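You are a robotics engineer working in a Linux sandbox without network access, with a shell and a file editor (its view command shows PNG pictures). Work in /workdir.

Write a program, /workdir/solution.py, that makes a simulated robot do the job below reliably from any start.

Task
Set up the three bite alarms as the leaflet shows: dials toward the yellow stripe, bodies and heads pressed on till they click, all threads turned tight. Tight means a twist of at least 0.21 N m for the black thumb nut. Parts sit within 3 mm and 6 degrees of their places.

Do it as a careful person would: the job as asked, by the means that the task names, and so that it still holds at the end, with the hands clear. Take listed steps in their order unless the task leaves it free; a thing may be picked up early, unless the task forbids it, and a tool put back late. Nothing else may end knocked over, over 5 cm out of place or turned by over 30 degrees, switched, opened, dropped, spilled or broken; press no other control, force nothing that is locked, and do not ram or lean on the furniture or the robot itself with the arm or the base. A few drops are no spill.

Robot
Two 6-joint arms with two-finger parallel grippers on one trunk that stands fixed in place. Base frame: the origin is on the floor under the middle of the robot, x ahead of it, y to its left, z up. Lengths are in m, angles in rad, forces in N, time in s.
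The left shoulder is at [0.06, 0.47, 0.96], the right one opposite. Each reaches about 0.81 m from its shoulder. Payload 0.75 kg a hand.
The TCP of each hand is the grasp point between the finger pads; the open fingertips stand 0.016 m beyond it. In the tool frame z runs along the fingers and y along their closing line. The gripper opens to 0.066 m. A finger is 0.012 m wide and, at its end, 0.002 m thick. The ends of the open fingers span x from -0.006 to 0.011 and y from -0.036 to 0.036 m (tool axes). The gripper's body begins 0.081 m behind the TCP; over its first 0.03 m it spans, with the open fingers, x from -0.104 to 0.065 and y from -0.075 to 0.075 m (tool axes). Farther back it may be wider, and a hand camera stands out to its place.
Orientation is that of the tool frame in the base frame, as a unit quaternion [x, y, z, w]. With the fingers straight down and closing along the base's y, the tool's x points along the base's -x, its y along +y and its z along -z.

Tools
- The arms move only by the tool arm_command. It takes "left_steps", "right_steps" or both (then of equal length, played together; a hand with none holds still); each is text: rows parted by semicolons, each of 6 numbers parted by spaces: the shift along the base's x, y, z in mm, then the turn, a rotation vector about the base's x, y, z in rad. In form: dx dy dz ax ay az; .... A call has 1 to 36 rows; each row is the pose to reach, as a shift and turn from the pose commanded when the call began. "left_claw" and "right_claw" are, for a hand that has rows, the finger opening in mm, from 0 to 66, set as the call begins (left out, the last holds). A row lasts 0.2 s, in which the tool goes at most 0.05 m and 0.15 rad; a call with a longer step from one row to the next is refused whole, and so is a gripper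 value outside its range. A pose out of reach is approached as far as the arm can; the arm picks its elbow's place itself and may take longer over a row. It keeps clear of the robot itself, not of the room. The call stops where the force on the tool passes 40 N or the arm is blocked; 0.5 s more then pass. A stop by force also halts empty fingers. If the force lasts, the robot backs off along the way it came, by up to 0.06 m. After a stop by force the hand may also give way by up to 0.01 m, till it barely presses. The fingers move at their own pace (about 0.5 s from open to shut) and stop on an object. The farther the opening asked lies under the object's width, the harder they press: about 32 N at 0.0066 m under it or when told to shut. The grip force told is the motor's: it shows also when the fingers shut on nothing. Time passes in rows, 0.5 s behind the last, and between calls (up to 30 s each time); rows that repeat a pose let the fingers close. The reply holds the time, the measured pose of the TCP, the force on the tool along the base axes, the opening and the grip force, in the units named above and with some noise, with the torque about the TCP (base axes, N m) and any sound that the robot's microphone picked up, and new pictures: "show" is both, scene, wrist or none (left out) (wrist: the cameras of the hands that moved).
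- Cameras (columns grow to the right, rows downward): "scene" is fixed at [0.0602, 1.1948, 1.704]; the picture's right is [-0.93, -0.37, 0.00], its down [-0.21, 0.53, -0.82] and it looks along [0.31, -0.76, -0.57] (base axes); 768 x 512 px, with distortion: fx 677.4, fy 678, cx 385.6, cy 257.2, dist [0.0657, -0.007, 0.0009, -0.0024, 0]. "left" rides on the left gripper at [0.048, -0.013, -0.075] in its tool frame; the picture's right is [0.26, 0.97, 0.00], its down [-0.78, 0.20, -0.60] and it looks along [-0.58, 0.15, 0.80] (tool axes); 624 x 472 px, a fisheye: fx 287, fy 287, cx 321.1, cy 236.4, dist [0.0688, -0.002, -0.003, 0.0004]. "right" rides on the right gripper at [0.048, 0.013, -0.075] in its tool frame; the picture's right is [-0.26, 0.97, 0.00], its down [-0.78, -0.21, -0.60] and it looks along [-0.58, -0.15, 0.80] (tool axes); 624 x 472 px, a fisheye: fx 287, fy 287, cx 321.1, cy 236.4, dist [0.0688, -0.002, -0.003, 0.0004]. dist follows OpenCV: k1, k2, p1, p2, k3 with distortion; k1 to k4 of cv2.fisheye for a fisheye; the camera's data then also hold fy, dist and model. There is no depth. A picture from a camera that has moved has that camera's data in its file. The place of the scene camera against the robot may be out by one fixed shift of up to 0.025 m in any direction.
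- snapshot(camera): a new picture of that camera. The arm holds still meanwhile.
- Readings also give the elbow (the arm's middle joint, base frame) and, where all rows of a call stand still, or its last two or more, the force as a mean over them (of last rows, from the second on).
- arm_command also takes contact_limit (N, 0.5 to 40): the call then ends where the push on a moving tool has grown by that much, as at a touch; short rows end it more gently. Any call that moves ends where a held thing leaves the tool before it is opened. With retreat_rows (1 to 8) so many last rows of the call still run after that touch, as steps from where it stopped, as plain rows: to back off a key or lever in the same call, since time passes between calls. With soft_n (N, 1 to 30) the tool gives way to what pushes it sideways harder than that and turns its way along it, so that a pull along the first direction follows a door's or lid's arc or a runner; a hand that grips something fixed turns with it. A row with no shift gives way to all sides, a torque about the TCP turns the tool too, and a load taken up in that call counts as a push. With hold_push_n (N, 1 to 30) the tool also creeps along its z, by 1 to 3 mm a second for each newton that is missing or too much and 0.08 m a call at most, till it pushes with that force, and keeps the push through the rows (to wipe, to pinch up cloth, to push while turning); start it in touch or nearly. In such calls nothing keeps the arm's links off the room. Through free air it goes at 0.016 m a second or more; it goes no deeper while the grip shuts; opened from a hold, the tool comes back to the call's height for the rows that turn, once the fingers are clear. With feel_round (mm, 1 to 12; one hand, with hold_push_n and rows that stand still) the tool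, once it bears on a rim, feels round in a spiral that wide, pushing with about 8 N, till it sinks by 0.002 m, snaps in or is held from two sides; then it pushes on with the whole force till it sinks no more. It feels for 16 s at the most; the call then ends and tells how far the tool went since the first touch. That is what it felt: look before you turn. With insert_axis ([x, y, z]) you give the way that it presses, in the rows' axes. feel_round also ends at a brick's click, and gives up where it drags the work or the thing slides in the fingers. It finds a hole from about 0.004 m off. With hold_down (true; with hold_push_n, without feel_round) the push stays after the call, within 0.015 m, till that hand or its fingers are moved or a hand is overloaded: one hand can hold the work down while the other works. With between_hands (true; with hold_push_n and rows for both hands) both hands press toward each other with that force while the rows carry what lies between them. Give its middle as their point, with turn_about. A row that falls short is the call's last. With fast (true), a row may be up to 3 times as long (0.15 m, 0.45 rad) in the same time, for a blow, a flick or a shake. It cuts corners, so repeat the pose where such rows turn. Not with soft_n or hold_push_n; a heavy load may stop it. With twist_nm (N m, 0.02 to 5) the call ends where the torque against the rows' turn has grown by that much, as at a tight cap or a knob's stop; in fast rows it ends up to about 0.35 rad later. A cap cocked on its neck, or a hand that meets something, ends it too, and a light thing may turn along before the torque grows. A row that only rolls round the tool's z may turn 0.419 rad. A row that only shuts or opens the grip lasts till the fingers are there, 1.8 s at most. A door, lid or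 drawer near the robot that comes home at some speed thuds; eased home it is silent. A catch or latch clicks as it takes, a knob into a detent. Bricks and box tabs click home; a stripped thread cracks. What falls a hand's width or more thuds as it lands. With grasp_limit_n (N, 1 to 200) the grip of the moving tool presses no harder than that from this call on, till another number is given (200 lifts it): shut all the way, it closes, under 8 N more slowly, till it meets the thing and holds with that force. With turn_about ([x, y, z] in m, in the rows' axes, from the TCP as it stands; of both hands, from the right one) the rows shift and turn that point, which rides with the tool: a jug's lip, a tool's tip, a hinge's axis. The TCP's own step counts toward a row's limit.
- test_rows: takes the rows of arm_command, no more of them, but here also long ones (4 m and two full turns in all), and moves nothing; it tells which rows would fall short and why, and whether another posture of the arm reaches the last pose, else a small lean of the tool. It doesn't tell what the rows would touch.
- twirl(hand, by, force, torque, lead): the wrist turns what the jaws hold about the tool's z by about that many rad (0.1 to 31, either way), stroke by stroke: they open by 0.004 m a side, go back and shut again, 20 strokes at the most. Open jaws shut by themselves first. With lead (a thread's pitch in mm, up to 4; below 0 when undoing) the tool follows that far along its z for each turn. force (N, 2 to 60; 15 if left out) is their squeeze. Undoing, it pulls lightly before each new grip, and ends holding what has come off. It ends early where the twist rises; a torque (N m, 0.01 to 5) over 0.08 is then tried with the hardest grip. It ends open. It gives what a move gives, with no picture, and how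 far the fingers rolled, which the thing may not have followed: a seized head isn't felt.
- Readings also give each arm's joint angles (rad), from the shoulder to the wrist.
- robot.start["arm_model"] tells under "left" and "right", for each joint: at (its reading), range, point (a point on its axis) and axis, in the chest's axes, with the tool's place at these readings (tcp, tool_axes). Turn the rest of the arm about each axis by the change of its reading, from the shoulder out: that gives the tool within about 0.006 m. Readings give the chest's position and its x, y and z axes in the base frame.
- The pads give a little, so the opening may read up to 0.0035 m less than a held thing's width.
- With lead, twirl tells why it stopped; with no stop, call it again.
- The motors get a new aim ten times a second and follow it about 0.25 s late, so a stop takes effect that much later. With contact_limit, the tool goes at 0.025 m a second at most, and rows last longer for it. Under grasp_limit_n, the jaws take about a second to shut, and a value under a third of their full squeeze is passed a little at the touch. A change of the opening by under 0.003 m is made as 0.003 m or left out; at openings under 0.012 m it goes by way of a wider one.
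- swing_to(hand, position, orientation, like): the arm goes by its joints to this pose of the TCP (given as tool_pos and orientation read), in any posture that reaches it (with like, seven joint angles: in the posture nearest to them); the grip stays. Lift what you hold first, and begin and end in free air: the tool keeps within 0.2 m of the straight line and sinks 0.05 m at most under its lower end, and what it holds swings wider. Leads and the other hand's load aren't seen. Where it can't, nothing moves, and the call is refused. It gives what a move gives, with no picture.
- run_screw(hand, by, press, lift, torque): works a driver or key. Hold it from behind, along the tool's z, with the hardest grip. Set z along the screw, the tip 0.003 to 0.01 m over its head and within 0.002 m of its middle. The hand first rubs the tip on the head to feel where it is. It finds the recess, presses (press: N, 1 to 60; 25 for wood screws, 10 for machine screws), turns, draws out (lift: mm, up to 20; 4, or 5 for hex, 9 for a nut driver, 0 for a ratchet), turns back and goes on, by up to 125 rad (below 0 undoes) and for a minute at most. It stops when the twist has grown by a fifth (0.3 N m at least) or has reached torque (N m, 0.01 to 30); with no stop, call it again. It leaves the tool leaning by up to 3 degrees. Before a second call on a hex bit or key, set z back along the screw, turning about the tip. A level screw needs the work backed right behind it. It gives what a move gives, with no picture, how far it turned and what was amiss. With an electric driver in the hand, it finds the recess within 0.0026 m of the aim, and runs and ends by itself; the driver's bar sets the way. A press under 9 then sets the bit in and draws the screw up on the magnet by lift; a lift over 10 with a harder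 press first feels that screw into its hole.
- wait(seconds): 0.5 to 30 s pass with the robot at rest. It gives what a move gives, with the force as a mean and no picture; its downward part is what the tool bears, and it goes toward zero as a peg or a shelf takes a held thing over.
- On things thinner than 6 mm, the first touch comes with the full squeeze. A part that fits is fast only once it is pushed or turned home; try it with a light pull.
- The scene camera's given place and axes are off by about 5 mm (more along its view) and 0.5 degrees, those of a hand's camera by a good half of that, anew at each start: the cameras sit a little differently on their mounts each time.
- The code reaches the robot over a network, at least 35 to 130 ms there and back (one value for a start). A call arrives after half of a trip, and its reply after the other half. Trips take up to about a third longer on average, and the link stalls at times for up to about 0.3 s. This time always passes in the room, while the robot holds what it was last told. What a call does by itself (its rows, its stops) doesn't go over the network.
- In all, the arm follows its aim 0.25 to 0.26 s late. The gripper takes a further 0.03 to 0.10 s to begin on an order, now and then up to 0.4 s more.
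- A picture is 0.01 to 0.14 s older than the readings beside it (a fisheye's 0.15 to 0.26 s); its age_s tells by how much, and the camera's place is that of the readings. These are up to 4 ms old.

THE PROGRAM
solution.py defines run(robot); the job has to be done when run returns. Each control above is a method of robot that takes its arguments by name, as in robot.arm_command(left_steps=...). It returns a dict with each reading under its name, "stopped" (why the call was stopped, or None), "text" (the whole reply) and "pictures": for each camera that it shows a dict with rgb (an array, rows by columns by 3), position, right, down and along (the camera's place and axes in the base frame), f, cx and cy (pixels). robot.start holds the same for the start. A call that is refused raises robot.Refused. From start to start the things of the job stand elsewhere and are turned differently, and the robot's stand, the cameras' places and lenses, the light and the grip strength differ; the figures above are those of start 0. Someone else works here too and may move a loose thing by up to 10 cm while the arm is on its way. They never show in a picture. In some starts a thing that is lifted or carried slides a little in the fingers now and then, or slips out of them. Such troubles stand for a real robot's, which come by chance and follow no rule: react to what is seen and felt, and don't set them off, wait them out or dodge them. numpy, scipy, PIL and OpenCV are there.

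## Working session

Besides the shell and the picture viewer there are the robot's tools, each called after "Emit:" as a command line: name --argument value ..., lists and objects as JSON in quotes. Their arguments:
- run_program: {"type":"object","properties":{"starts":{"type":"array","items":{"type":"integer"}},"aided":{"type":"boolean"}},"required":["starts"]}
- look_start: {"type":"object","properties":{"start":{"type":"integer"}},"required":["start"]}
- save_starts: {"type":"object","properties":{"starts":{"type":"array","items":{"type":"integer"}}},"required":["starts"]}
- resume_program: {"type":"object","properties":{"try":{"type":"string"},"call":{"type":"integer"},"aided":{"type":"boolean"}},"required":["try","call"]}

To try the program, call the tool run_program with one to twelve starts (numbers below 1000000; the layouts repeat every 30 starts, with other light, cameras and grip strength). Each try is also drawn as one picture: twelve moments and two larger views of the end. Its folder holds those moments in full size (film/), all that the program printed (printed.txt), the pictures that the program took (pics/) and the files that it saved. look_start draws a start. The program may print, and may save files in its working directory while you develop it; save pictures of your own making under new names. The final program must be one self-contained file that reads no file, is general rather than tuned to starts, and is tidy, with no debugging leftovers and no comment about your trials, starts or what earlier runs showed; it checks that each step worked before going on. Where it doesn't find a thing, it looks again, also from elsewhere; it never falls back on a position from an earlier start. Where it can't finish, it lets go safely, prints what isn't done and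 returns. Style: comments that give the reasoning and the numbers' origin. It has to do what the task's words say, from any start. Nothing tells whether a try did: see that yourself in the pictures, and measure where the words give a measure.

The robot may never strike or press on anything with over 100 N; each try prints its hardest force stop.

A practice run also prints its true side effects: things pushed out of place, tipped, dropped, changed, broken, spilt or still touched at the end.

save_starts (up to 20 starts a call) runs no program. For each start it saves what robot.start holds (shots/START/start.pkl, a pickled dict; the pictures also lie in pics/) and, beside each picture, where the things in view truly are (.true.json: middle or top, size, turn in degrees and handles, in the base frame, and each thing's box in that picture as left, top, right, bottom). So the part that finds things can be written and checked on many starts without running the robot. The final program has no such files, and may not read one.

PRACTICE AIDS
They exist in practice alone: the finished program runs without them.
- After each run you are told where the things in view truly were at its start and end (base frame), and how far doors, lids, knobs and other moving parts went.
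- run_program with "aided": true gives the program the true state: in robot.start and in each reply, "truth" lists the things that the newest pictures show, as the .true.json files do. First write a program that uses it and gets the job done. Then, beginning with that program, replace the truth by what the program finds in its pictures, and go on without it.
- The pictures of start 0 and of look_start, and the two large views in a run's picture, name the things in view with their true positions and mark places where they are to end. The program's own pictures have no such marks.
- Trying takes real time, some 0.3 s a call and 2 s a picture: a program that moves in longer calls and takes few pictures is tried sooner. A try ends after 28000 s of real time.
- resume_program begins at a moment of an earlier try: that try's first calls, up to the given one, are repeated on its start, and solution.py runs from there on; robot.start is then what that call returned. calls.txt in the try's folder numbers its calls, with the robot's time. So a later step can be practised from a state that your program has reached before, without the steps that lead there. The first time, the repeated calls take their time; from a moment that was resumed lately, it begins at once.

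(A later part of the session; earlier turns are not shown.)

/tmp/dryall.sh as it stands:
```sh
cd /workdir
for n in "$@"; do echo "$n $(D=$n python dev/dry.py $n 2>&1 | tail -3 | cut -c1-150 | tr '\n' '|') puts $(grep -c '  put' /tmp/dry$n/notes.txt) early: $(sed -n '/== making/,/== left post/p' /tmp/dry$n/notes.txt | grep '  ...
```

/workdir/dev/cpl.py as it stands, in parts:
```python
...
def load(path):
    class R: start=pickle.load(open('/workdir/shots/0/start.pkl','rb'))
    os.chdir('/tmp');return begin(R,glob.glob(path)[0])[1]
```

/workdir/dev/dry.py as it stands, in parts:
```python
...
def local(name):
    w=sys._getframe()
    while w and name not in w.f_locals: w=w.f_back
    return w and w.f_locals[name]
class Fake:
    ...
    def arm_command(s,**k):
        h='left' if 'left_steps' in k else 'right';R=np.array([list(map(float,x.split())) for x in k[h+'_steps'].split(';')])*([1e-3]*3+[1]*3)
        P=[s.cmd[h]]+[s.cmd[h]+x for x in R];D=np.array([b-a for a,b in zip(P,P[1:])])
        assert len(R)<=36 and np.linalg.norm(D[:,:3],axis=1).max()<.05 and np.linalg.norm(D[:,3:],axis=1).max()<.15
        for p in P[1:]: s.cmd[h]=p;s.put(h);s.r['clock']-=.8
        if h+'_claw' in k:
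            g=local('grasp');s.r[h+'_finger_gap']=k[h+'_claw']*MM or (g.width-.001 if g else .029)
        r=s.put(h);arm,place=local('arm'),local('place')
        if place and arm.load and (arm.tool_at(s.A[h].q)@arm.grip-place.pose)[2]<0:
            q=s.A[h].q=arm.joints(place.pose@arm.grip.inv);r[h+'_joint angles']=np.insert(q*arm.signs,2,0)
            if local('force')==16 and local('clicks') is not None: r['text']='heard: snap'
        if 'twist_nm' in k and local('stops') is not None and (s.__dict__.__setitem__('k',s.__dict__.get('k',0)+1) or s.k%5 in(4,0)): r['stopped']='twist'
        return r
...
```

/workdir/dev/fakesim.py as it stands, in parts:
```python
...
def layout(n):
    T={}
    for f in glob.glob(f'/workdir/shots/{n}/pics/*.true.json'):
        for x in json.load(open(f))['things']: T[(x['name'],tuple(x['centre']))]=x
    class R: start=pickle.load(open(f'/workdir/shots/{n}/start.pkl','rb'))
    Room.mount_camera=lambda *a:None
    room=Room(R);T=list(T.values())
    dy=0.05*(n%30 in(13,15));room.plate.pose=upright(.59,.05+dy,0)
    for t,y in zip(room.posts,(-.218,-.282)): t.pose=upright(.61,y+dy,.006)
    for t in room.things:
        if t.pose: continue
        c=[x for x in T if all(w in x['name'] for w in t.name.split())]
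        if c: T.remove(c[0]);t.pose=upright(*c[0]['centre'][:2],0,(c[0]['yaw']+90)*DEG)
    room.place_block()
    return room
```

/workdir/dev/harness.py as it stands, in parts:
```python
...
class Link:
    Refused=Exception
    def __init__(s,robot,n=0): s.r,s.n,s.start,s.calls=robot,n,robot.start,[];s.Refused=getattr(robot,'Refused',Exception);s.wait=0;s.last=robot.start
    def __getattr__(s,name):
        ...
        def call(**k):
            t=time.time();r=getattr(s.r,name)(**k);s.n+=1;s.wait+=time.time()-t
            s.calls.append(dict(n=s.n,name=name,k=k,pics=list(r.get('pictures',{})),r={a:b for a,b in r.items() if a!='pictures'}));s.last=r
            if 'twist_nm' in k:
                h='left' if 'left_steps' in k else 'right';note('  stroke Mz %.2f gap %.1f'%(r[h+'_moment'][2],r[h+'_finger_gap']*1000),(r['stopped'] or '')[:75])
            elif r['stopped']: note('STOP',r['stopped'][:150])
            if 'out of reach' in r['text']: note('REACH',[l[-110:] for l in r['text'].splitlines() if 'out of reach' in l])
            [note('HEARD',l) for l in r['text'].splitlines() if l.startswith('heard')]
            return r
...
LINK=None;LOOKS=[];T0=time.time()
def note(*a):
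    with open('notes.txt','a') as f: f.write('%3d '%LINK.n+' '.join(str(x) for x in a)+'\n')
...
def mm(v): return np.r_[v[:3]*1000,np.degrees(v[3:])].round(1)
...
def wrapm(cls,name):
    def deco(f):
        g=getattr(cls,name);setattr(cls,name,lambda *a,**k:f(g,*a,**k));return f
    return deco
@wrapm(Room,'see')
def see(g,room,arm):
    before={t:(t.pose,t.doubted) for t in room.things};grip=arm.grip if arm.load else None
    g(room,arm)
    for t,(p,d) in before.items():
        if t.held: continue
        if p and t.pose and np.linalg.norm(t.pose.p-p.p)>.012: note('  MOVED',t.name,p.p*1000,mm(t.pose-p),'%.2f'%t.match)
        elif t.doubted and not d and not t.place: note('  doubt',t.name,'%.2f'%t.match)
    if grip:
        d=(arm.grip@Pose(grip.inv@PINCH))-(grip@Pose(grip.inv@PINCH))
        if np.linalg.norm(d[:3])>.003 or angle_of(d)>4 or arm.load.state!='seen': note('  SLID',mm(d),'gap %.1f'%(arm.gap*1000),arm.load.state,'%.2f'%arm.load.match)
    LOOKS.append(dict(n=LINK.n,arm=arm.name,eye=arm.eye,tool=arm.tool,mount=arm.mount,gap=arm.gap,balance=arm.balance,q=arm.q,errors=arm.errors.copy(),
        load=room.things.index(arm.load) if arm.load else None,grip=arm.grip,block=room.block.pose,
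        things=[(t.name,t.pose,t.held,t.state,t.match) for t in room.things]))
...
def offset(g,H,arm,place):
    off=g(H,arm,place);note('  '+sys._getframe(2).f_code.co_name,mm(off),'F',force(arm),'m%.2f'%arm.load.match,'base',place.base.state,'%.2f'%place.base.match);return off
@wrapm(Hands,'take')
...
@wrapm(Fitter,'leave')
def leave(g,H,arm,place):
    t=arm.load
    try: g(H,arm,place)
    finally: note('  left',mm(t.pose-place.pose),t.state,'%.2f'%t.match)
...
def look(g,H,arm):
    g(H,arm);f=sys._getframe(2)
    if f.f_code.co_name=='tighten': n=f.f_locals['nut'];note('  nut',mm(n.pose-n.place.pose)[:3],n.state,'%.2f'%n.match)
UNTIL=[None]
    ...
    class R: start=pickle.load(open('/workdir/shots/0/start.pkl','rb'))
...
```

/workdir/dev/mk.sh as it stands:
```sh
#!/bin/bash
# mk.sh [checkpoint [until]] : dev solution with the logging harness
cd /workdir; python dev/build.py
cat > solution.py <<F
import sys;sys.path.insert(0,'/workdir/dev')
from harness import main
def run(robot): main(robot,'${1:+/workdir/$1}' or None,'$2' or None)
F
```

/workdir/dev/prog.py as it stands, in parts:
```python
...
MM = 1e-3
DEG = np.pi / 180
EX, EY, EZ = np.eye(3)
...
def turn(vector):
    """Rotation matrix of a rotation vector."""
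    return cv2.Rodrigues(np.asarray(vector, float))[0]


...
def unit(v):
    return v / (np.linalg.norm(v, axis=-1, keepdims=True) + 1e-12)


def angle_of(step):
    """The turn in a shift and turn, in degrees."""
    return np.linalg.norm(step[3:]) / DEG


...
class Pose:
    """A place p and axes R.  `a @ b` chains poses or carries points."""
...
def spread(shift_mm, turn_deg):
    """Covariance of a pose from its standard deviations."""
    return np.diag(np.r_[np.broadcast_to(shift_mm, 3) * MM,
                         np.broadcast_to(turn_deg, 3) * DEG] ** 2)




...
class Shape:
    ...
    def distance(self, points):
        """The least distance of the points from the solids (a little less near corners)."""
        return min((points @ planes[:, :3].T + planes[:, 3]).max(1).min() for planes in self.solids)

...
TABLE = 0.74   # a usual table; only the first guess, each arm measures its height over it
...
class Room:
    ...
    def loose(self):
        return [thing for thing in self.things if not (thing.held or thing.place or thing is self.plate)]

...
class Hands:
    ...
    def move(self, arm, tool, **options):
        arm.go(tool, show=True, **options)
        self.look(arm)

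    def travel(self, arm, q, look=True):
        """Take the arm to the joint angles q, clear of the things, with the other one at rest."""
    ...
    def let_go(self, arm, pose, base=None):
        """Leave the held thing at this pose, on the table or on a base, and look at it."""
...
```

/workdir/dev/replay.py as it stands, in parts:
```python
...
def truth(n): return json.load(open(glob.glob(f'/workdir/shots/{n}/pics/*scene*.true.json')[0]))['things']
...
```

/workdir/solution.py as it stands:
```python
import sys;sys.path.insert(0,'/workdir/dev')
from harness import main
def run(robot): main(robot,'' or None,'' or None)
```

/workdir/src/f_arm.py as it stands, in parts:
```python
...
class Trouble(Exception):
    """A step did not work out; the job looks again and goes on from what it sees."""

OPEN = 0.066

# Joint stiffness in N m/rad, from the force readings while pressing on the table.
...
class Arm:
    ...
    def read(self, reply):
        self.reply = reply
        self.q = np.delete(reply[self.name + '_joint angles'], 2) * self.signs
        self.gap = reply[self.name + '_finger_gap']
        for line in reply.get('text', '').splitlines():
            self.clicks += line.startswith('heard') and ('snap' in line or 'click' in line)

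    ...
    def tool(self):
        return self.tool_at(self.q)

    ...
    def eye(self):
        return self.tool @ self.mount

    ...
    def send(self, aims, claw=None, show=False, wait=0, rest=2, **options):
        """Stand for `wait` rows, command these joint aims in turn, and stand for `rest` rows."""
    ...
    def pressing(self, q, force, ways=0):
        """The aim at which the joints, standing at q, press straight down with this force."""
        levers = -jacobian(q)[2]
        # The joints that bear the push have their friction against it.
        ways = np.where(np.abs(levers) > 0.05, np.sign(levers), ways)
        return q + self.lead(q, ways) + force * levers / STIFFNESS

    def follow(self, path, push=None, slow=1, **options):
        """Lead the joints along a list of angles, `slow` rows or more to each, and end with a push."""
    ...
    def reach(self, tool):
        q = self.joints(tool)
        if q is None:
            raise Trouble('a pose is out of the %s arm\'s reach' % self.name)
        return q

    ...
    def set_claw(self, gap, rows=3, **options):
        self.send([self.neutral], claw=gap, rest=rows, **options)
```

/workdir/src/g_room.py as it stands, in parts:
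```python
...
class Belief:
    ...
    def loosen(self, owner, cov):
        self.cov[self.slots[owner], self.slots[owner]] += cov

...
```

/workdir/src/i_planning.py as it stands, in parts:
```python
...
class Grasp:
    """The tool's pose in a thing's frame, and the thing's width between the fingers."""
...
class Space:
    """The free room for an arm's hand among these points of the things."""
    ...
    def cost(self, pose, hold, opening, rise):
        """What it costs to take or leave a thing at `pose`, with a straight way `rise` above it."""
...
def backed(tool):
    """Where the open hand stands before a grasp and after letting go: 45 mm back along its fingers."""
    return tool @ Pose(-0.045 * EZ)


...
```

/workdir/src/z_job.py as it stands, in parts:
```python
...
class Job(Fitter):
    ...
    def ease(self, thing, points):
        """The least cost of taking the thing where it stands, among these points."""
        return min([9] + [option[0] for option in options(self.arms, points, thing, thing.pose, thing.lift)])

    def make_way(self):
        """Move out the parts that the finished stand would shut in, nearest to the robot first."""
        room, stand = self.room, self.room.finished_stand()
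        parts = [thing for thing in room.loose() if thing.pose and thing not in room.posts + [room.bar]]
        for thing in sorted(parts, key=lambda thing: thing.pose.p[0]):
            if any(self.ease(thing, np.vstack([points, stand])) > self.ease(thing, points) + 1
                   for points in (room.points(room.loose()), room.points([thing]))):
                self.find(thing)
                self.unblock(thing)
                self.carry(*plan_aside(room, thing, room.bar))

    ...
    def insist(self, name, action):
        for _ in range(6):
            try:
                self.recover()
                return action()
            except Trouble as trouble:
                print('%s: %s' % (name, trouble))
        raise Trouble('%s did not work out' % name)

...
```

```bash
cd /workdir; python - <<'E'
p='src/z_job.py';s=open(p).read()
s=s.replace("""            if any(self.ease(thing, np.vstack([points, stand])) > self.ease(thing, points) + 1
                   for points in (room.points(room.loose()), room.points([thing]))):
""","""            under = thing.shape.distance((thing.pose + thing.lift * EZ).inv @ stand) < 0.03
            if under or any(self.ease(thing, np.vstack([points, stand])) > self.ease(thing, points) + 1
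                            for points in (room.points(room.loose()), room.points([thing]))):
""")
s=s.replace("raise Trouble('%s did not work out' % name)","raise Defeat('%s did not work out' % name)")
open(p,'w').write(s)
p='src/f_arm.py';s=open(p).read()
s=s.replace("""OPEN = 0.066
""",'''class Defeat(Exception):
    """Trying again would not help."""


OPEN = 0.066
''',1)
open(p,'w').write(s)
E
cat > src/k_mounting.py <<'E'
# ---------------------------------------------------------------------------
# Mounting: getting a held part into its place and making it fast
# ---------------------------------------------------------------------------

# Offsets (mm, along the view and across it) of one try after another; distance is seen least well.
PECKS = ((0, 0), (0, 0), (-1.5, 0), (1.5, 0), (0, 1), (0, -1), (-3, 0), (3, 0), (-1.5, -1), (1.5, 1),
         (-1.5, 1), (1.5, -1), (0, 2), (0, -2))

# N m.  The joints' friction reads up to 0.2 on a free nut; the task asks for 0.21.
TWIST = 0.25
PITCH = 1.25 * MM   # of the studs' M8 thread


class Place:
    """Where a part belongs: at `seat` on its base, after going `depth` mm into or over it.

    It may first touch something at `mouth` mm over the seat.
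    """

    def __init__(self, base, seat, depth, mouth=None):
        self.base, self.seat = base, seat
        self.depth, self.mouth = depth * MM, (mouth or depth) * MM

    @property
    def pose(self):
        return self.base.pose @ self.seat

    def guides(self, pose):
        """Whether a part at this pose is in line with the place, as well as a picture can tell."""
        off = pose - self.pose
        return np.linalg.norm(off[:2]) < 0.0055 and angle_of(off) < 6

    def holds(self, pose, within=0.0045):
        return self.guides(pose) and (pose - self.pose)[2] < within


class Fitter(Hands):
    @staticmethod
    def over(arm, place, height):
        """The tool's pose that holds the load this high over its place."""
        return (place.pose + height * EZ) @ arm.grip.inv

    def offset(self, arm, place):
        """Look, and tell how the load lies from its place.  A touch may have shifted the grip."""
        arm.grip_cov = arm.grip_cov + spread(0.5, 1)
        self.look(arm)
        return (arm.tool @ arm.grip) - place.pose

    def hover(self, arm, place):
        self.travel(arm, arm.reach(self.over(arm, place, place.mouth + 0.016)))
        for _ in range(3):
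            off = (arm.tool @ arm.grip) - place.pose
            if np.linalg.norm(off[:2]) < 0.003 and angle_of(off) < 2:
                return
            self.move(arm, self.over(arm, place, place.mouth + 0.008))

    def enter(self, arm, place):
        """Peck the load into its place: down lightly, to and fro on the rim, look, and up again."""
        self.hover(arm, place)
        ahead = unit(arm.tool.R[:, 2] * (1, 1, 0))
        across = np.cross(EZ, ahead)
        # Only toward the shoulder and back is the arm stiff enough to slide a thing on the rim.
        outward = unit((arm.tool.p - arm.shoulder) * (1, 1, 0))
        top, bias, error, clicks = place.mouth - place.depth, np.zeros(3), np.zeros(3), arm.clicks
        for far, aside in PECKS:
            shift = (far * ahead + aside * across) * MM + error
            rim = self.over(arm, place, place.depth) + (shift + bias)
            path = [rim + (top + 0.005) * EZ] + [rim + (out * outward + up * EZ) * MM for out, up in (
                (0, 2), (1, -2.5), (-2.5, -3), (0, -3.5))]
            arm.follow([arm.reach(tool) for tool in path], push=3, slow=3, show=True)
            off = self.offset(arm, place)
            height = off[2] - error[2]
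            if arm.clicks > clicks or (height < place.depth - min(0.0035, place.depth / 3)
                                       and place.guides(arm.tool @ arm.grip + -error)):
                return
            # Where it landed off its aim, the next aim makes up for half of that.
            bias = np.clip(bias + 0.5 * (shift - off[:3]) * (1, 1, 0), -0.003, 0.003)
            # It stands on the rim, so more height than that is an error of distance in the picture.
            top = min(0, place.mouth - place.depth, key=lambda top: abs(place.depth + top - height))
            sight = (arm.tool @ arm.grip).p - arm.eye.p
            excess = np.clip(off[2] - place.depth - top - 0.0015, 0, 0.006)
            error = excess * sight / min(sight[2], -0.7 * np.linalg.norm(sight))
        raise Trouble('the %s does not go in' % arm.load.name)

    def press(self, arm, place, force, **options):
        """Press toward the seat.  The aim only ever goes down, or the part might come out again."""
        arm.send([arm.pressing(arm.reach(self.over(arm, place, 0)), force)], rest=3, **options)

    def leave(self, arm, place, clicked=False):
        """Let go of a part that is in its place, and see that it stays there."""
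        thing = arm.load
        self.let_go(arm, arm.tool @ arm.grip, place.base)
        if not clicked and thing.state == 'seen' and not place.holds(thing.pose):
            raise Trouble('the %s does not sit right' % thing.name)
        thing.place = place

    def seat(self, arm, place):
        """Posts, bar and batteries only slide home, but may sit tight: press until they go no deeper."""
        self.enter(arm, place)
        last = np.inf
        for force, within in ((6, 0), (13, 0.0015), (20, 0.003), (26, 0.0045)):
            self.press(arm, place, force, show=True)
            height = self.offset(arm, place)[2]
            if not place.guides(arm.tool @ arm.grip):
                break
            if place.holds(arm.tool @ arm.grip, within) and last - height < 0.001:
                return self.leave(arm, place)
            last = height
        raise Trouble('the %s does not go home' % arm.load.name)

    def snap(self, arm, place):
        """Bodies and heads click at 5 to 25 N; the push grows until one is heard."""
        clicks = arm.clicks
        self.enter(arm, place)
        for force in (10, 16, 21, 26, 30, 34):
            if arm.clicks == clicks and not arm.stopped:
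                self.press(arm, place, force)
        arm.send([arm.neutral], show=True)
        self.offset(arm, place)
        if arm.clicks == clicks:
            raise Trouble('the %s does not click' % arm.load.name)
        self.leave(arm, place, clicked=True)

    def screw(self, arm, place):
        """Set the nut on its stud and turn it tight."""
        nut = arm.load
        self.enter(arm, place)
        self.let_go(arm, Pose(np.r_[place.pose.p[:2], (arm.tool @ arm.grip).p[2]]), place.base)
        nut.place = place
        for _ in range(3):
            # Once its thread has taken, the nut must not be lifted: the post would come along.
            if nut.state == 'missed' or not place.holds(Pose(nut.pose.p, place.pose.R), place.depth - 0.002):
                nut.place = None
                raise Trouble('the nut is not on its stud')
            if self.tighten(arm, nut):
                return
        raise Defeat('the nut does not get tight')

    def sweep(self, arm, nut):
        """The tilt that lets the hand swing farthest round the nut, and that swing's headings."""
        space = Space(arm, self.room.points([nut] + self.room.posts))
        best = []
        for tilt in range(30, 66, 5):
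            grasps = [Grasp(12, 30, heading, tilt) for heading in range(100, -101, -5)]
            for free, run in itertools.groupby(grasps, lambda grasp: space.cost(
                    Pose(nut.place.pose.p + 0.004 * EZ), grasp.pose, 0.046, 0) < 5):
                best = max(best, list(run) * int(free), key=len)
        if len(best) < 5:
            raise Defeat('no room to turn the nut')
        return best

    def stroke(self, arm, nut, grasps, back, show):
        """Grip the nut, swing through these grasps, and back open.  Tells if the nut held against it."""
        def arc(some, sink=0.0):
            return [arm.reach(Pose(nut.pose.p - sink * EZ) @ grasp.pose) for grasp in some]

        arm.set_claw(0, 2)
        arm.follow(arc(grasps[2::2] + grasps[-1:], 0.001), push=0, twist_nm=TWIST)
        held = arm.twist > TWIST or 'torque' in (arm.stopped or '')
        heading = np.arctan2(arm.tool.R[1, 2], arm.tool.R[0, 2]) / DEG
        self.room.belief.loosen(nut, spread((0.1, 0.1, 0.5), 0.1))
        arm.send([arm.neutral], claw=0.046, rest=2)
        way = [grasp for grasp in back[::-2] if grasp.heading > heading] + back[:1]
        arm.follow(arc(way), show=show or held)
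        if show or held:
            self.look(arm)
        return held

    def tighten(self, arm, nut):
        """The tool cannot stand upright this far out, so the whole hand swings round the nut.

        The nut is tight when it is down, sinks no more, and has held three times against the hardest
        grip.  Fingers that slip on it wander off, so those strokes are short.
        """
        grasps = self.sweep(arm, nut)
        self.travel(arm, arm.reach(backed(Pose(nut.pose.p) @ grasps[0].pose)))
        self.move(arm, Pose(nut.pose.p) @ grasps[0].pose, claw=0.046)
        holds, held, turned = [], False, 0
        limit = ((nut.pose - nut.place.pose)[2] / PITCH + 2) * 360
        while turned < limit and len(holds) < 3:
            some = grasps[:9] if held else grasps
            before, turned = turned, turned + some[0].heading - some[-1].heading
            low = (nut.pose - nut.place.pose)[2] < 0.0025
            held = self.stroke(arm, nut, some, grasps, low or turned // 360 > before // 360)
            height = (nut.pose - nut.place.pose)[2]
            holds = [old for old in holds if old - height < 0.0006] + [height] * int(held and height < 0.0025)
        self.move(arm, backed(arm.tool))
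        return len(holds) >= 3
E
python - <<'E'
p='/workdir/src/f_arm.py';s=open(p).read()
s=s.replace("""        self.gap = reply[self.name + '_finger_gap']
""","""        self.gap = reply[self.name + '_finger_gap']
        self.twist = reply[self.name + '_moment'][2]
""")
open(p,'w').write(s)
p='/workdir/dev/harness.py';s=open(p).read()
s=s.replace("""            if 'twist_nm' in k:""","""            if r.get('truth'): s.truth=r['truth']['things'] if isinstance(r['truth'],dict) else r['truth']
            if 'twist_nm' in k:""")
s=s.replace("s.wait=0;s.last=robot.start","s.wait=0;s.last=robot.start;s.truth=[];s.known={}")
s=s.replace("""@wrapm(Room,'see')
def see(g,room,arm):
""","""def truth(room,t,pose):
    '''the true entry nearest to this estimate'''
    key={'post':'post','bar':'bar','nut':'nut','battery':'battery'}.get(t.name,t.name.replace(' ',' alarm '))
    c=[x for x in LINK.truth if x['name'].endswith(key)];m=pose@t.shape.middle+TABLE*EZ
    x=min(c,key=lambda x:np.linalg.norm(m-x['centre']),default=None)
    return x if x and (t.colour or np.linalg.norm(m-x['centre'])<.04) else None
RISE={'post':.064,'bar':.014,'nut':.0085,'battery':.024,'body':.033,'head':.030}
def true_off(H,arm,place):
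    t=arm.load;k=t.name.split()[-1];pose=arm.tool@arm.grip;x=truth(H.room,t,pose)
    if not x: return ''
    b=place.base;y0=.1 if H.room.plate.pose.p[1]>.075 else .05
    if b is H.room.plate: seat=np.array([.59,y0,.74])+place.seat.p
    else:
        bx=truth(H.room,b,b.pose) or LINK.known.get(b)
        if not bx: return ''
        seat=np.array(bx['centre'])-RISE[b.name.split()[-1]]*EZ+turn(((bx['yaw']+90)*DEG if k=='body' else 0)*EZ)@place.seat.p
    off=np.array(x['centre'])-RISE[k]*EZ-seat;est=pose@(RISE[k]*EZ)-place.pose@(RISE[k]*EZ)
    return 'TRUE %s err %s t%s'%((off*1000).round(),((est-off)*1000).round(),x['tilt'])
@wrapm(Room,'see')
def see(g,room,arm):
""")
s=s.replace("""    if grip:
        d=""","""    for t in room.things:
        if t.pose and not t.held and t is not room.plate: LINK.known[t]=truth(room,t,t.pose) or LINK.known.get(t)
    if grip:
        d=""")
s=s.replace("LOOKS.append(dict(n=LINK.n,","LOOKS.append(dict(n=LINK.n,truth=LINK.truth,")
s=s.replace("'%.2f'%place.base.match);return off","'%.2f'%place.base.match,true_off(H,arm,place));return off")
s=s.replace("""if f.f_code.co_name=='tighten': n=f.f_locals['nut'];note('  nut',mm(n.pose-n.place.pose)[:3],n.state,'%.2f'%n.match)""","""if f.f_code.co_name=='stroke': n=f.f_locals['nut'];x=truth(H.room,n,n.pose);note('  nut',mm(n.pose-n.place.pose)[:3],n.state,'%.2f'%n.match,*((x['centre'][2],x['yaw']) if x else ()))""")
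open(p,'w').write(s)
p='/workdir/dev/dry.py';s=open(p).read()
s=s.replace("""if 'twist_nm' in k and local('stops') is not None and (s.__dict__.__setitem__('k',s.__dict__.get('k',0)+1) or s.k%5 in(4,0)): r['stopped']='twist'""","""if 'twist_nm' in k and (s.__dict__.__setitem__('k',s.__dict__.get('k',0)+1) or s.k%5 in(4,0)): r['stopped']='torque'""")
open(p,'w').write(s)
E
cd /workdir; dev/mk.sh; export OMP_NUM_THREADS=1; (bash /tmp/dryall.sh 0 &  bash /tmp/dryall.sh 15; wait); sed -n '/== left nut/,/== right nut/p' /tmp/dry0/notes.txt | cut -c1-100
```

```text
0 TypeError: leave() got an unexpected keyword argument 'clicked'||dry: 27s cpu, 580s robot| puts 2 early: green head left -90 15 26 [541. 275.   0.]|
15 TypeError: leave() got an unexpected keyword argument 'clicked'||dry: 40s cpu, 664s robot| puts 5 early: green head left 0 25 26 [624. 279.   0.]|
 53 == left nut clock 165 real 15 wait 0
 53 take nut left -30 30 12.5 [ 340. -107.    0.]
 57   took gap 29.0 [ 0.2  0.  -0.   0.   0.1 -0. ] m0.80
 59   enter [-1.5  0.7  4.9  0.3  0.6  0.1] F [ 0.2 -0.2 -0.3] m0.80 base seen 0.80 
 61   sweep 45 30 -100
 65   stroke Mz -0.04 gap 29.0 
 67   nut [0. 0. 0.] seen 0.80
 69   stroke Mz -0.04 gap 29.0 
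 71   nut [0. 0. 0.] seen 0.80
 73   stroke Mz -0.04 gap 29.0 
 75   nut [0. 0. 0.] seen 0.80
 77   stroke Mz -0.04 gap 29.0 torque
 80   nut [0. 0. 0.] seen 0.80
 82   stroke Mz -0.04 gap 29.0 torque
 85   nut [0. 0. 0.] seen 0.80
 87   stroke Mz -0.04 gap 29.0 
 89   nut [0. 0. 0.] seen 0.80
 91   stroke Mz -0.04 gap 29.0 
 93   nut [0. 0. 0.] seen 0.80
 94   sweep 45 30 -100
 98   stroke Mz -0.04 gap 29.0 
100   nut [0. 0. 0.] seen 0.80
102   stroke Mz -0.04 gap 29.0 torque
105   nut [0. 0. 0.] seen 0.80
107   stroke Mz -0.04 gap 29.0 torque
110   nut [0. 0. 0.] seen 0.80
112   stroke Mz -0.04 gap 29.0 
114   nut [0. 0. 0.] seen 0.80
116   stroke Mz -0.04 gap 29.0 
118   nut [0. 0. 0.] seen 0.80
120   stroke Mz -0.04 gap 29.0 
122   nut [0. 0. 0.] seen 0.80
124   stroke Mz -0.04 gap 29.0 torque
127   nut [0. 0. 0.] seen 0.80
128 == right nut clock 433 real 23 wait 0
```

```bash
cd /workdir; sed -i 's/^def leave(g,H,arm,place):/def leave(g,H,arm,place,**k):/; s/    try: g(H,arm,place)$/    try: g(H,arm,place,**k)/' dev/harness.py; dev/mk.sh; export OMP_NUM_THREADS=1; (bash /tmp/dryall.sh 0 &  bash /tmp/dryall.sh 15; wait)
```

```text
0 dry: 51s cpu, 983s robot| puts 7 early: green head left -90 15 26 [541. 275.   0.]|
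15 dry: 61s cpu, 1064s robot| puts 10 early: green head left 0 25 26 [624. 279.   0.]|
```

Emit:
run_program --starts '[0,1,2,3,4,5,6,7,8,9]' --aided true

```text
start 0: the program ran to its end; ended at 456 s after 139 calls; force stops 0; side effects: none; picture: runs/020_start0/film.png
truly, at the start (base frame, m): square post middle [0.61, -0.218, 0.81], turned -90.0 degrees; square post middle [0.61, -0.282, 0.81], turned -90.0 degrees; buzz bar middle [0.456, 0.081, 0.754], turned -90.0 degrees; alarm battery middle [0.384, -0.256, 0.764], turned -110.0 degrees; alarm battery middle [0.646, -0.279, 0.764], turned -81.0 degrees; alarm battery middle [0.617, -0.39, 0.764], turned -111.0 degrees; black thumb nut middle [0.34, -0.107, 0.748], turned -102.0 degrees; black thumb nut middle [0.529, -0.26, 0.748], turned -106.0 degrees; red alarm body middle [0.459, 0.381, 0.773], turned -72.0 degrees; red alarm head middle [0.577, 0.453, 0.77], turned -70.0 degrees; green alarm body middle [0.469, 0.481, 0.773], turned -116.0 degrees; green alarm head middle [0.541, 0.275, 0.77], turned -89.0 degrees; blue alarm body middle [0.372, 0.25, 0.773], turned -97.0 degrees; blue alarm head middle [0.531, 0.347, 0.77], turned -122.0 degrees
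truly, at the end (base frame, m): square post middle [0.314, 0.125, 0.755], turned -62.0 degrees; square post middle [0.372, 0.125, 0.748], turned 173.0 degrees; buzz bar middle [0.456, 0.081, 0.754], turned -90.0 degrees; alarm battery middle [0.646, -0.279, 0.764], turned -81.0 degrees; alarm battery middle [0.617, -0.39, 0.764], turned -111.0 degrees; black thumb nut middle [0.34, -0.107, 0.748], turned -102.0 degrees; black thumb nut middle [0.529, -0.26, 0.748], turned -106.0 degrees; red alarm body middle [0.459, 0.381, 0.773], turned -72.0 degrees; red alarm head middle [0.577, 0.453, 0.77], turned -70.0 degrees; green alarm body middle [0.469, 0.481, 0.773], turned -116.0 degrees; green alarm head middle [0.38, -0.049, 0.77], turned -65.0 degrees; blue alarm body middle [0.372, 0.25, 0.773], turned -97.0 degrees; blue alarm head middle [0.531, 0.347, 0.77], turned -122.0 degrees
left post: the post does not go home
left post: the post does not go home
left post: the post does not go home
left post: the post slipped out of the fingers
left post: the post does not go home
left post: the post is nowhere to be seen
('==',name,'clock %.0f real %.0f wait %.0f'%(LINK.last['clock'],time.time()-T0,LINK.wait));g(H,name,*a);H.done.append(name);checkpoint(H,name);end()
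                                                                                                   ~^^^^^^^^^^^
  File "/workdir/dev/prog.py", line 1906, in insist
    raise Defeat('%s did not work out' % name)
prog.Defeat: left post did not work out

start 1: the program ran to its end; ended at 498 s after 142 calls; force stops 0; side effects: bz post0 is still touched; picture: runs/020_start1/film.png
truly, at the start (base frame, m): square post middle [0.61, -0.218, 0.81], turned -90.0 degrees; square post middle [0.61, -0.282, 0.81], turned -90.0 degrees; buzz bar middle [0.426, 0.062, 0.754], turned -73.0 degrees; alarm battery middle [0.42, -0.248, 0.764], turned -60.0 degrees; alarm battery middle [0.41, -0.305, 0.764], turned -56.0 degrees; alarm battery middle [0.505, -0.411, 0.764], turned -74.0 degrees; black thumb nut middle [0.395, -0.181, 0.748], turned -119.0 degrees; black thumb nut middle [0.453, -0.15, 0.748], turned -96.0 degrees; red alarm body middle [0.382, 0.277, 0.773], turned -122.0 degrees; red alarm head middle [0.466, 0.475, 0.77], turned -102.0 degrees; green alarm body middle [0.352, 0.403, 0.773], turned -113.0 degrees; green alarm head middle [0.678, 0.197, 0.77], turned -123.0 degrees; blue alarm body middle [0.574, 0.226, 0.773], turned -76.0 degrees; blue alarm head middle [0.562, 0.413, 0.77], turned -73.0 degrees
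truly, at the end (base frame, m): square post middle [0.599, -0.019, 0.844], turned -177.0 degrees; square post middle [0.59, 0.12, 0.812], turned -89.0 degrees; buzz bar middle [0.426, 0.062, 0.754], turned -73.0 degrees; black thumb nut middle [0.395, -0.181, 0.748], turned -119.0 degrees; black thumb nut middle [0.453, -0.15, 0.748], turned -96.0 degrees; red alarm body middle [0.382, 0.277, 0.773], turned -122.0 degrees; red alarm head middle [0.466, 0.475, 0.77], turned -102.0 degrees; green alarm body middle [0.352, 0.403, 0.773], turned -113.0 degrees; green alarm head middle [0.376, -0.106, 0.77], turned -117.0 degrees; blue alarm body middle [0.478, 0.15, 0.773], turned -65.0 degrees; blue alarm head middle [0.562, 0.413, 0.77], turned -73.0 degrees
right post: the post does not go home
right post: the post does not go home
right post: the post does not go home
right post: the post does not go home
right post: the post does not go home
right post: the post does not go home
'==',name,'clock %.0f real %.0f wait %.0f'%(LINK.last['clock'],time.time()-T0,LINK.wait));g(H,name,*a);H.done.append(name);checkpoint(H,name);end()
                                                                                                   ~^^^^^^^^^^^
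  File "/workdir/dev/prog.py", line 1906, in insist
    raise Defeat('%s did not work out' % name)
prog.Defeat: right post did not work out

start 2: the program ran to its end; ended at 144 s after 53 calls; force stops 0; side effects: none; picture: runs/020_start2/film.png
truly, at the start (base frame, m): square post middle [0.61, -0.218, 0.81], turned -90.0 degrees; square post middle [0.61, -0.282, 0.81], turned -90.0 degrees; buzz bar middle [0.408, 0.023, 0.754], turned -77.0 degrees; alarm battery middle [0.516, -0.262, 0.764], turned -101.0 degrees; alarm battery middle [0.67, -0.343, 0.764], turned -52.0 degrees; alarm battery middle [0.517, -0.318, 0.764], turned -91.0 degrees; black thumb nut middle [0.404, -0.196, 0.748], turned -53.0 degrees; black thumb nut middle [0.455, -0.325, 0.748], turned -122.0 degrees; red alarm body middle [0.366, 0.377, 0.773], turned -103.0 degrees; red alarm head middle [0.509, 0.503, 0.77], turned -58.0 degrees; green alarm body middle [0.486, 0.429, 0.773], turned -90.0 degrees; green alarm head middle [0.61, 0.239, 0.77], turned -95.0 degrees; blue alarm body middle [0.509, 0.251, 0.773], turned -56.0 degrees; blue alarm head middle [0.554, 0.331, 0.77], turned -91.0 degrees
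truly, at the end (base frame, m): square post middle [0.61, -0.218, 0.81], turned -90.0 degrees; square post middle [0.61, -0.282, 0.81], turned -90.0 degrees; buzz bar middle [0.408, 0.023, 0.754], turned -77.0 degrees; alarm battery middle [0.516, -0.262, 0.764], turned -101.0 degrees; alarm battery middle [0.67, -0.343, 0.764], turned -52.0 degrees; alarm battery middle [0.517, -0.318, 0.764], turned -91.0 degrees; black thumb nut middle [0.455, -0.325, 0.748], turned -122.0 degrees; red alarm body middle [0.366, 0.377, 0.773], turned -103.0 degrees; red alarm head middle [0.509, 0.503, 0.77], turned -58.0 degrees; green alarm body middle [0.486, 0.429, 0.773], turned -90.0 degrees; green alarm head middle [0.472, 0.048, 0.77], turned -90.0 degrees; blue alarm body middle [0.509, 0.251, 0.773], turned -56.0 degrees; blue alarm head middle [0.554, 0.331, 0.77], turned -91.0 degrees
left post: the fingers missed the post
left post: the fingers missed the post
left post: the fingers missed the post
left post: the fingers missed the post
left post: the fingers missed the post
left post: the fingers missed the post
('==',name,'clock %.0f real %.0f wait %.0f'%(LINK.last['clock'],time.time()-T0,LINK.wait));g(H,name,*a);H.done.append(name);checkpoint(H,name);end()
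                                                                                                   ~^^^^^^^^^^^
  File "/workdir/dev/prog.py", line 1906, in insist
    raise Defeat('%s did not work out' % name)
prog.Defeat: left post did not work out

start 3: the program ran to its end; ended at 541 s after 165 calls; force stops 0; side effects: none; picture: runs/020_start3/film.png
truly, at the start (base frame, m): square post middle [0.61, -0.218, 0.81], turned -90.0 degrees; square post middle [0.61, -0.282, 0.81], turned -90.0 degrees; buzz bar middle [0.439, 0.049, 0.754], turned -114.0 degrees; alarm battery middle [0.427, -0.232, 0.764], turned -93.0 degrees; alarm battery middle [0.655, -0.337, 0.764], turned -67.0 degrees; alarm battery middle [0.54, -0.382, 0.764], turned -64.0 degrees; black thumb nut middle [0.564, -0.126, 0.748], turned -110.0 degrees; black thumb nut middle [0.566, -0.295, 0.748], turned -72.0 degrees; red alarm body middle [0.464, 0.394, 0.773], turned -72.0 degrees; red alarm head middle [0.538, 0.444, 0.77], turned -106.0 degrees; green alarm body middle [0.442, 0.469, 0.773], turned -75.0 degrees; green alarm head middle [0.63, 0.32, 0.77], turned -67.0 degrees; blue alarm body middle [0.596, 0.219, 0.773], turned -83.0 degrees; blue alarm head middle [0.54, 0.302, 0.77], turned -104.0 degrees; leaflet middle [0.803, 0.414, 0.873], turned -94.0 degrees
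truly, at the end (base frame, m): square post middle [0.483, -0.071, 0.748], turned 89.0 degrees; square post middle [0.478, 0.011, 0.748], turned -53.0 degrees; buzz bar middle [0.439, 0.049, 0.754], turned -114.0 degrees; alarm battery middle [0.427, -0.232, 0.764], turned -93.0 degrees; alarm battery middle [0.655, -0.337, 0.764], turned -67.0 degrees; alarm battery middle [0.54, -0.382, 0.764], turned -64.0 degrees; black thumb nut middle [0.431, -0.148, 0.748], turned -141.0 degrees; black thumb nut middle [0.566, -0.295, 0.748], turned -72.0 degrees; red alarm body middle [0.464, 0.394, 0.773], turned -72.0 degrees; red alarm head middle [0.538, 0.444, 0.77], turned -106.0 degrees; green alarm body middle [0.442, 0.469, 0.773], turned -75.0 degrees; green alarm head middle [0.63, 0.32, 0.77], turned -67.0 degrees; blue alarm body middle [0.479, 0.308, 0.773], turned -65.0 degrees; blue alarm head middle [0.428, 0.204, 0.77], turned -65.0 degrees
left post: the post does not go home
left post: the post does not go home
left post: the post slipped out of the fingers
left post: the post does not go home
left post: the post is nowhere to be seen
left post: the post is nowhere to be seen
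('==',name,'clock %.0f real %.0f wait %.0f'%(LINK.last['clock'],time.time()-T0,LINK.wait));g(H,name,*a);H.done.append(name);checkpoint(H,name);end()
                                                                                                   ~^^^^^^^^^^^
  File "/workdir/dev/prog.py", line 1906, in insist
    raise Defeat('%s did not work out' % name)
prog.Defeat: left post did not work out

start 4: the program ran to its end; ended at 1668 s after 500 calls; force stops 0; side effects: none; picture: runs/020_start4/film.png
truly, at the start (base frame, m): square post middle [0.61, -0.218, 0.81], turned -90.0 degrees; square post middle [0.61, -0.282, 0.81], turned -90.0 degrees; buzz bar middle [0.424, 0.071, 0.754], turned -82.0 degrees; alarm battery middle [0.511, -0.32, 0.764], turned -94.0 degrees; alarm battery middle [0.659, -0.249, 0.764], turned -80.0 degrees; alarm battery middle [0.552, -0.41, 0.764], turned -112.0 degrees; black thumb nut middle [0.386, -0.137, 0.748], turned -100.0 degrees; black thumb nut middle [0.437, -0.197, 0.748], turned -78.0 degrees; red alarm body middle [0.338, 0.296, 0.773], turned -112.0 degrees; red alarm head middle [0.583, 0.49, 0.77], turned -104.0 degrees; green alarm body middle [0.499, 0.396, 0.773], turned -54.0 degrees; green alarm head middle [0.528, 0.236, 0.77], turned -67.0 degrees; blue alarm body middle [0.435, 0.305, 0.773], turned -108.0 degrees; blue alarm head middle [0.588, 0.338, 0.77], turned -106.0 degrees
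truly, at the end (base frame, m): square post middle [0.59, -0.02, 0.812], turned 178.0 degrees; square post middle [0.59, 0.12, 0.812], turned -2.0 degrees; buzz bar middle [0.59, 0.05, 0.862], turned -90.0 degrees; alarm battery middle [0.59, -0.09, 0.926], turned -90.0 degrees; black thumb nut middle [0.59, 0.12, 0.87], turned -58.0 degrees; black thumb nut middle [0.59, -0.02, 0.87], turned 16.0 degrees; red alarm body middle [0.59, 0.19, 0.895], turned -90.0 degrees; red alarm head middle [0.59, 0.19, 0.954], turned -90.0 degrees; green alarm body middle [0.59, 0.05, 0.895], turned -90.0 degrees; green alarm head middle [0.59, 0.05, 0.954], turned -89.0 degrees; blue alarm body middle [0.59, -0.09, 0.895], turned -90.0 degrees; blue alarm head middle [0.59, -0.09, 0.954], turned -90.0 degrees
left post: the post does not go home
right post: the post does not go in

start 5: the program ran to its end; ended at 1034 s after 271 calls; force stops 0; side effects: none; picture: runs/020_start5/film.png
truly, at the start (base frame, m): square post middle [0.61, -0.218, 0.81], turned -90.0 degrees; square post middle [0.61, -0.282, 0.81], turned -90.0 degrees; buzz bar middle [0.456, 0.072, 0.754], turned -66.0 degrees; alarm battery middle [0.469, -0.389, 0.764], turned -61.0 degrees; alarm battery middle [0.645, -0.413, 0.764], turned -76.0 degrees; alarm battery middle [0.525, -0.296, 0.764], turned -57.0 degrees; black thumb nut middle [0.373, -0.19, 0.748], turned -55.0 degrees; black thumb nut middle [0.499, -0.183, 0.748], turned -76.0 degrees; red alarm body middle [0.358, 0.374, 0.773], turned -81.0 degrees; red alarm head middle [0.494, 0.48, 0.77], turned -100.0 degrees; green alarm body middle [0.488, 0.384, 0.773], turned -66.0 degrees; green alarm head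 middle [0.635, 0.305, 0.77], turned -72.0 degrees; blue alarm body middle [0.429, 0.295, 0.773], turned -115.0 degrees; blue alarm head middle [0.52, 0.311, 0.77], turned -91.0 degrees
truly, at the end (base frame, m): square post middle [0.59, 0.12, 0.812], turned 0.0 degrees; square post middle [0.355, -0.059, 0.748], turned 65.0 degrees; buzz bar middle [0.456, 0.072, 0.754], turned -66.0 degrees; alarm battery middle [0.469, -0.389, 0.764], turned -61.0 degrees; alarm battery middle [0.645, -0.413, 0.764], turned -76.0 degrees; alarm battery middle [0.525, -0.296, 0.764], turned -57.0 degrees; black thumb nut middle [0.373, -0.19, 0.748], turned -55.0 degrees; black thumb nut middle [0.499, -0.183, 0.748], turned -76.0 degrees; red alarm body middle [0.358, 0.374, 0.773], turned -81.0 degrees; red alarm head middle [0.494, 0.48, 0.77], turned -100.0 degrees; green alarm body middle [0.488, 0.384, 0.773], turned -66.0 degrees; green alarm head middle [0.635, 0.305, 0.77], turned -72.0 degrees; blue alarm body middle [0.429, 0.295, 0.773], turned -115.0 degrees; blue alarm head middle [0.52, 0.311, 0.77], turned -91.0 degrees
making way: the blue head is not where it was
making way: the blue head is not where it was
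left post: the post does not go in
left post: the post does not go in
right post: the post is nowhere to be seen
right post: the post is nowhere to be seen
right post: the post is nowhere to be seen
right post: the post is nowhere to be seen
right post: the post is nowhere to be seen
right post: the post is nowhere to be seen
'==',name,'clock %.0f real %.0f wait %.0f'%(LINK.last['clock'],time.time()-T0,LINK.wait));g(H,name,*a);H.done.append(name);checkpoint(H,name);end()
                                                                                                   ~^^^^^^^^^^^
  File "/workdir/dev/prog.py", line 1906, in insist
    raise Defeat('%s did not work out' % name)
prog.Defeat: right post did not work out

start 6: the program ran to its end; ended at 449 s after 135 calls; force stops 0; side effects: bz post0 is still touched; picture: runs/020_start6/film.png
truly, at the start (base frame, m): square post middle [0.61, -0.218, 0.81], turned -90.0 degrees; square post middle [0.61, -0.282, 0.81], turned -90.0 degrees; buzz bar middle [0.429, 0.022, 0.754], turned -114.0 degrees; alarm battery middle [0.503, -0.428, 0.764], turned -54.0 degrees; alarm battery middle [0.555, -0.303, 0.764], turned -125.0 degrees; alarm battery middle [0.673, -0.38, 0.764], turned -67.0 degrees; black thumb nut middle [0.439, -0.219, 0.748], turned -120.0 degrees; black thumb nut middle [0.553, -0.194, 0.748], turned -108.0 degrees; red alarm body middle [0.401, 0.338, 0.773], turned -126.0 degrees; red alarm head middle [0.48, 0.489, 0.77], turned -117.0 degrees; green alarm body middle [0.493, 0.421, 0.773], turned -72.0 degrees; green alarm head middle [0.564, 0.244, 0.77], turned -123.0 degrees; blue alarm body middle [0.473, 0.323, 0.773], turned -124.0 degrees; blue alarm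 head middle [0.554, 0.329, 0.77], turned -68.0 degrees
truly, at the end (base frame, m): square post middle [0.589, 0.12, 0.812], turned 0.0 degrees; square post middle [0.488, 0.009, 0.748], turned 92.0 degrees; buzz bar middle [0.429, 0.022, 0.754], turned -114.0 degrees; alarm battery middle [0.503, -0.428, 0.764], turned -54.0 degrees; alarm battery middle [0.555, -0.303, 0.764], turned -125.0 degrees; alarm battery middle [0.673, -0.38, 0.764], turned -67.0 degrees; black thumb nut middle [0.439, -0.219, 0.748], turned -120.0 degrees; black thumb nut middle [0.434, -0.149, 0.748], turned -131.0 degrees; red alarm body middle [0.401, 0.338, 0.773], turned -126.0 degrees; red alarm head middle [0.48, 0.489, 0.77], turned -117.0 degrees; green alarm body middle [0.493, 0.421, 0.773], turned -72.0 degrees; green alarm head middle [0.435, 0.203, 0.77], turned -65.0 degrees; blue alarm body middle [0.473, 0.323, 0.773], turned -124.0 degrees; blue alarm head middle [0.554, 0.329, 0.77], turned -68.0 degrees; leaflet middle [0.775, 0.404, 0.873], turned -72.0 degrees
left post: the post does not go home
left post: the post does not go home
left post: the post does not go in
left post: the post does not go home
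left post: the post does not go home
left post: the post does not go home
('==',name,'clock %.0f real %.0f wait %.0f'%(LINK.last['clock'],time.time()-T0,LINK.wait));g(H,name,*a);H.done.append(name);checkpoint(H,name);end()
                                                                                                   ~^^^^^^^^^^^
  File "/workdir/dev/prog.py", line 1906, in insist
    raise Defeat('%s did not work out' % name)
prog.Defeat: left post did not work out

start 7: the program ran to its end; ended at 753 s after 213 calls; force stops 0; side effects: none; picture: runs/020_start7/film.png
truly, at the start (base frame, m): square post middle [0.61, -0.218, 0.81], turned -90.0 degrees; square post middle [0.61, -0.282, 0.81], turned -90.0 degrees; buzz bar middle [0.409, 0.018, 0.754], turned -78.0 degrees; alarm battery middle [0.572, -0.425, 0.764], turned -124.0 degrees; alarm battery middle [0.566, -0.3, 0.764], turned -69.0 degrees; alarm battery middle [0.584, -0.358, 0.764], turned -75.0 degrees; black thumb nut middle [0.552, -0.228, 0.748], turned -80.0 degrees; black thumb nut middle [0.446, -0.313, 0.748], turned -78.0 degrees; red alarm body middle [0.354, 0.31, 0.773], turned -117.0 degrees; red alarm head middle [0.596, 0.459, 0.77], turned -123.0 degrees; green alarm body middle [0.344, 0.427, 0.773], turned -83.0 degrees; green alarm head middle [0.615, 0.235, 0.77], turned -127.0 degrees; blue alarm body middle [0.488, 0.329, 0.773], turned -64.0 degrees; blue alarm head middle [0.523, 0.398, 0.77], turned -80.0 degrees
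truly, at the end (base frame, m): square post middle [0.352, 0.05, 0.748], turned 118.0 degrees; square post middle [0.59, 0.12, 0.812], turned 0.0 degrees; buzz bar middle [0.409, 0.018, 0.754], turned -78.0 degrees; alarm battery middle [0.572, -0.425, 0.764], turned -124.0 degrees; alarm battery middle [0.566, -0.3, 0.764], turned -69.0 degrees; alarm battery middle [0.584, -0.358, 0.764], turned -75.0 degrees; black thumb nut middle [0.552, -0.228, 0.748], turned -80.0 degrees; black thumb nut middle [0.446, -0.313, 0.748], turned -78.0 degrees; red alarm body middle [0.354, 0.31, 0.773], turned -117.0 degrees; red alarm head middle [0.596, 0.459, 0.77], turned -123.0 degrees; green alarm body middle [0.344, 0.427, 0.773], turned -83.0 degrees; green alarm head middle [0.474, 0.05, 0.77], turned -90.0 degrees; blue alarm body middle [0.488, 0.329, 0.773], turned -64.0 degrees; blue alarm head middle [0.523, 0.398, 0.77], turned -80.0 degrees
left post: the post does not go home
right post: the post does not go in
right post: the post is nowhere to be seen
right post: the post is nowhere to be seen
right post: the post is nowhere to be seen
right post: the post is nowhere to be seen
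right post: the post is nowhere to be seen
'==',name,'clock %.0f real %.0f wait %.0f'%(LINK.last['clock'],time.time()-T0,LINK.wait));g(H,name,*a);H.done.append(name);checkpoint(H,name);end()
                                                                                                   ~^^^^^^^^^^^
  File "/workdir/dev/prog.py", line 1906, in insist
    raise Defeat('%s did not work out' % name)
prog.Defeat: right post did not work out

start 8: the program ran to its end; ended at 588 s after 170 calls; force stops 2, the hardest at 40 N; side effects: none; picture: runs/020_start8/film.png
truly, at the start (base frame, m): square post middle [0.61, -0.218, 0.81], turned -90.0 degrees; square post middle [0.61, -0.282, 0.81], turned -90.0 degrees; buzz bar middle [0.45, 0.029, 0.754], turned -114.0 degrees; alarm battery middle [0.48, -0.372, 0.764], turned -82.0 degrees; alarm battery middle [0.521, -0.331, 0.764], turned -112.0 degrees; alarm battery middle [0.547, -0.269, 0.764], turned -53.0 degrees; black thumb nut middle [0.584, -0.113, 0.748], turned -51.0 degrees; black thumb nut middle [0.35, -0.216, 0.748], turned -100.0 degrees; red alarm body middle [0.356, 0.305, 0.773], turned -103.0 degrees; red alarm head middle [0.493, 0.345, 0.77], turned -80.0 degrees; green alarm body middle [0.476, 0.42, 0.773], turned -93.0 degrees; green alarm head middle [0.566, 0.239, 0.77], turned -83.0 degrees; blue alarm body middle [0.503, 0.256, 0.773], turned -73.0 degrees; blue alarm head middle [0.559, 0.331, 0.77], turned -81.0 degrees
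truly, at the end (base frame, m): square post middle [0.445, -0.068, 0.758], turned 156.0 degrees; square post middle [0.59, 0.12, 0.812], turned 0.0 degrees; buzz bar middle [0.45, 0.029, 0.754], turned -114.0 degrees; alarm battery middle [0.48, -0.372, 0.764], turned -82.0 degrees; alarm battery middle [0.521, -0.331, 0.764], turned -112.0 degrees; alarm battery middle [0.547, -0.269, 0.764], turned -53.0 degrees; black thumb nut middle [0.43, -0.203, 0.748], turned -77.0 degrees; black thumb nut middle [0.35, -0.216, 0.748], turned -100.0 degrees; red alarm body middle [0.356, 0.305, 0.773], turned -103.0 degrees; red alarm head middle [0.493, 0.345, 0.77], turned -80.0 degrees; green alarm body middle [0.476, 0.42, 0.773], turned -93.0 degrees; green alarm head middle [0.431, 0.2, 0.77], turned -65.0 degrees; blue alarm body middle [0.503, 0.256, 0.773], turned -73.0 degrees; blue alarm head middle [0.559, 0.331, 0.77], turned -81.0 degrees
right post: the post does not go home
right post: the post slipped out of the fingers
right post: the post does not go in
right post: the post is nowhere to be seen
right post: the post is nowhere to be seen
right post: the post is nowhere to be seen
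'==',name,'clock %.0f real %.0f wait %.0f'%(LINK.last['clock'],time.time()-T0,LINK.wait));g(H,name,*a);H.done.append(name);checkpoint(H,name);end()
                                                                                                   ~^^^^^^^^^^^
  File "/workdir/dev/prog.py", line 1906, in insist
    raise Defeat('%s did not work out' % name)
prog.Defeat: right post did not work out

start 9: the program ran to its end; ended at 766 s after 219 calls; force stops 0; side effects: none; picture: runs/020_start9/film.png
truly, at the start (base frame, m): square post middle [0.61, -0.218, 0.81], turned -90.0 degrees; square post middle [0.61, -0.282, 0.81], turned -90.0 degrees; buzz bar middle [0.428, 0.019, 0.754], turned -84.0 degrees; alarm battery middle [0.567, -0.425, 0.764], turned -124.0 degrees; alarm battery middle [0.413, -0.285, 0.764], turned -90.0 degrees; alarm battery middle [0.737, -0.351, 0.764], turned -109.0 degrees; black thumb nut middle [0.56, -0.245, 0.748], turned -103.0 degrees; black thumb nut middle [0.351, -0.272, 0.748], turned -67.0 degrees; red alarm body middle [0.504, 0.39, 0.773], turned -103.0 degrees; red alarm head middle [0.483, 0.488, 0.77], turned -54.0 degrees; green alarm body middle [0.406, 0.454, 0.773], turned -102.0 degrees; green alarm head middle [0.618, 0.229, 0.77], turned -99.0 degrees; blue alarm body middle [0.513, 0.185, 0.773], turned -83.0 degrees; blue alarm head middle [0.609, 0.418, 0.77], turned -74.0 degrees
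truly, at the end (base frame, m): square post middle [0.59, 0.12, 0.812], turned 0.0 degrees; square post middle [0.383, -0.077, 0.753], turned -118.0 degrees; buzz bar middle [0.428, 0.019, 0.754], turned -84.0 degrees; alarm battery middle [0.567, -0.425, 0.764], turned -124.0 degrees; alarm battery middle [0.413, -0.285, 0.764], turned -90.0 degrees; alarm battery middle [0.737, -0.351, 0.764], turned -109.0 degrees; black thumb nut middle [0.56, -0.245, 0.748], turned -103.0 degrees; black thumb nut middle [0.351, -0.272, 0.748], turned -67.0 degrees; red alarm body middle [0.504, 0.39, 0.773], turned -103.0 degrees; red alarm head middle [0.483, 0.488, 0.77], turned -54.0 degrees; green alarm body middle [0.406, 0.454, 0.773], turned -102.0 degrees; green alarm head middle [0.428, 0.25, 0.77], turned -66.0 degrees; blue alarm body middle [0.513, 0.185, 0.773], turned -83.0 degrees; blue alarm head middle [0.609, 0.418, 0.77], turned -74.0 degrees
left post: the post is not where it was
left post: the post does not go home
right post: the post does not go home
right post: the post is nowhere to be seen
right post: the post is nowhere to be seen
right post: the post is nowhere to be seen
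right post: the post is nowhere to be seen
right post: the post is nowhere to be seen
'==',name,'clock %.0f real %.0f wait %.0f'%(LINK.last['clock'],time.time()-T0,LINK.wait));g(H,name,*a);H.done.append(name);checkpoint(H,name);end()
                                                                                                   ~^^^^^^^^^^^
  File "/workdir/dev/prog.py", line 1906, in insist
    raise Defeat('%s did not work out' % name)
prog.Defeat: right post did not work out
```

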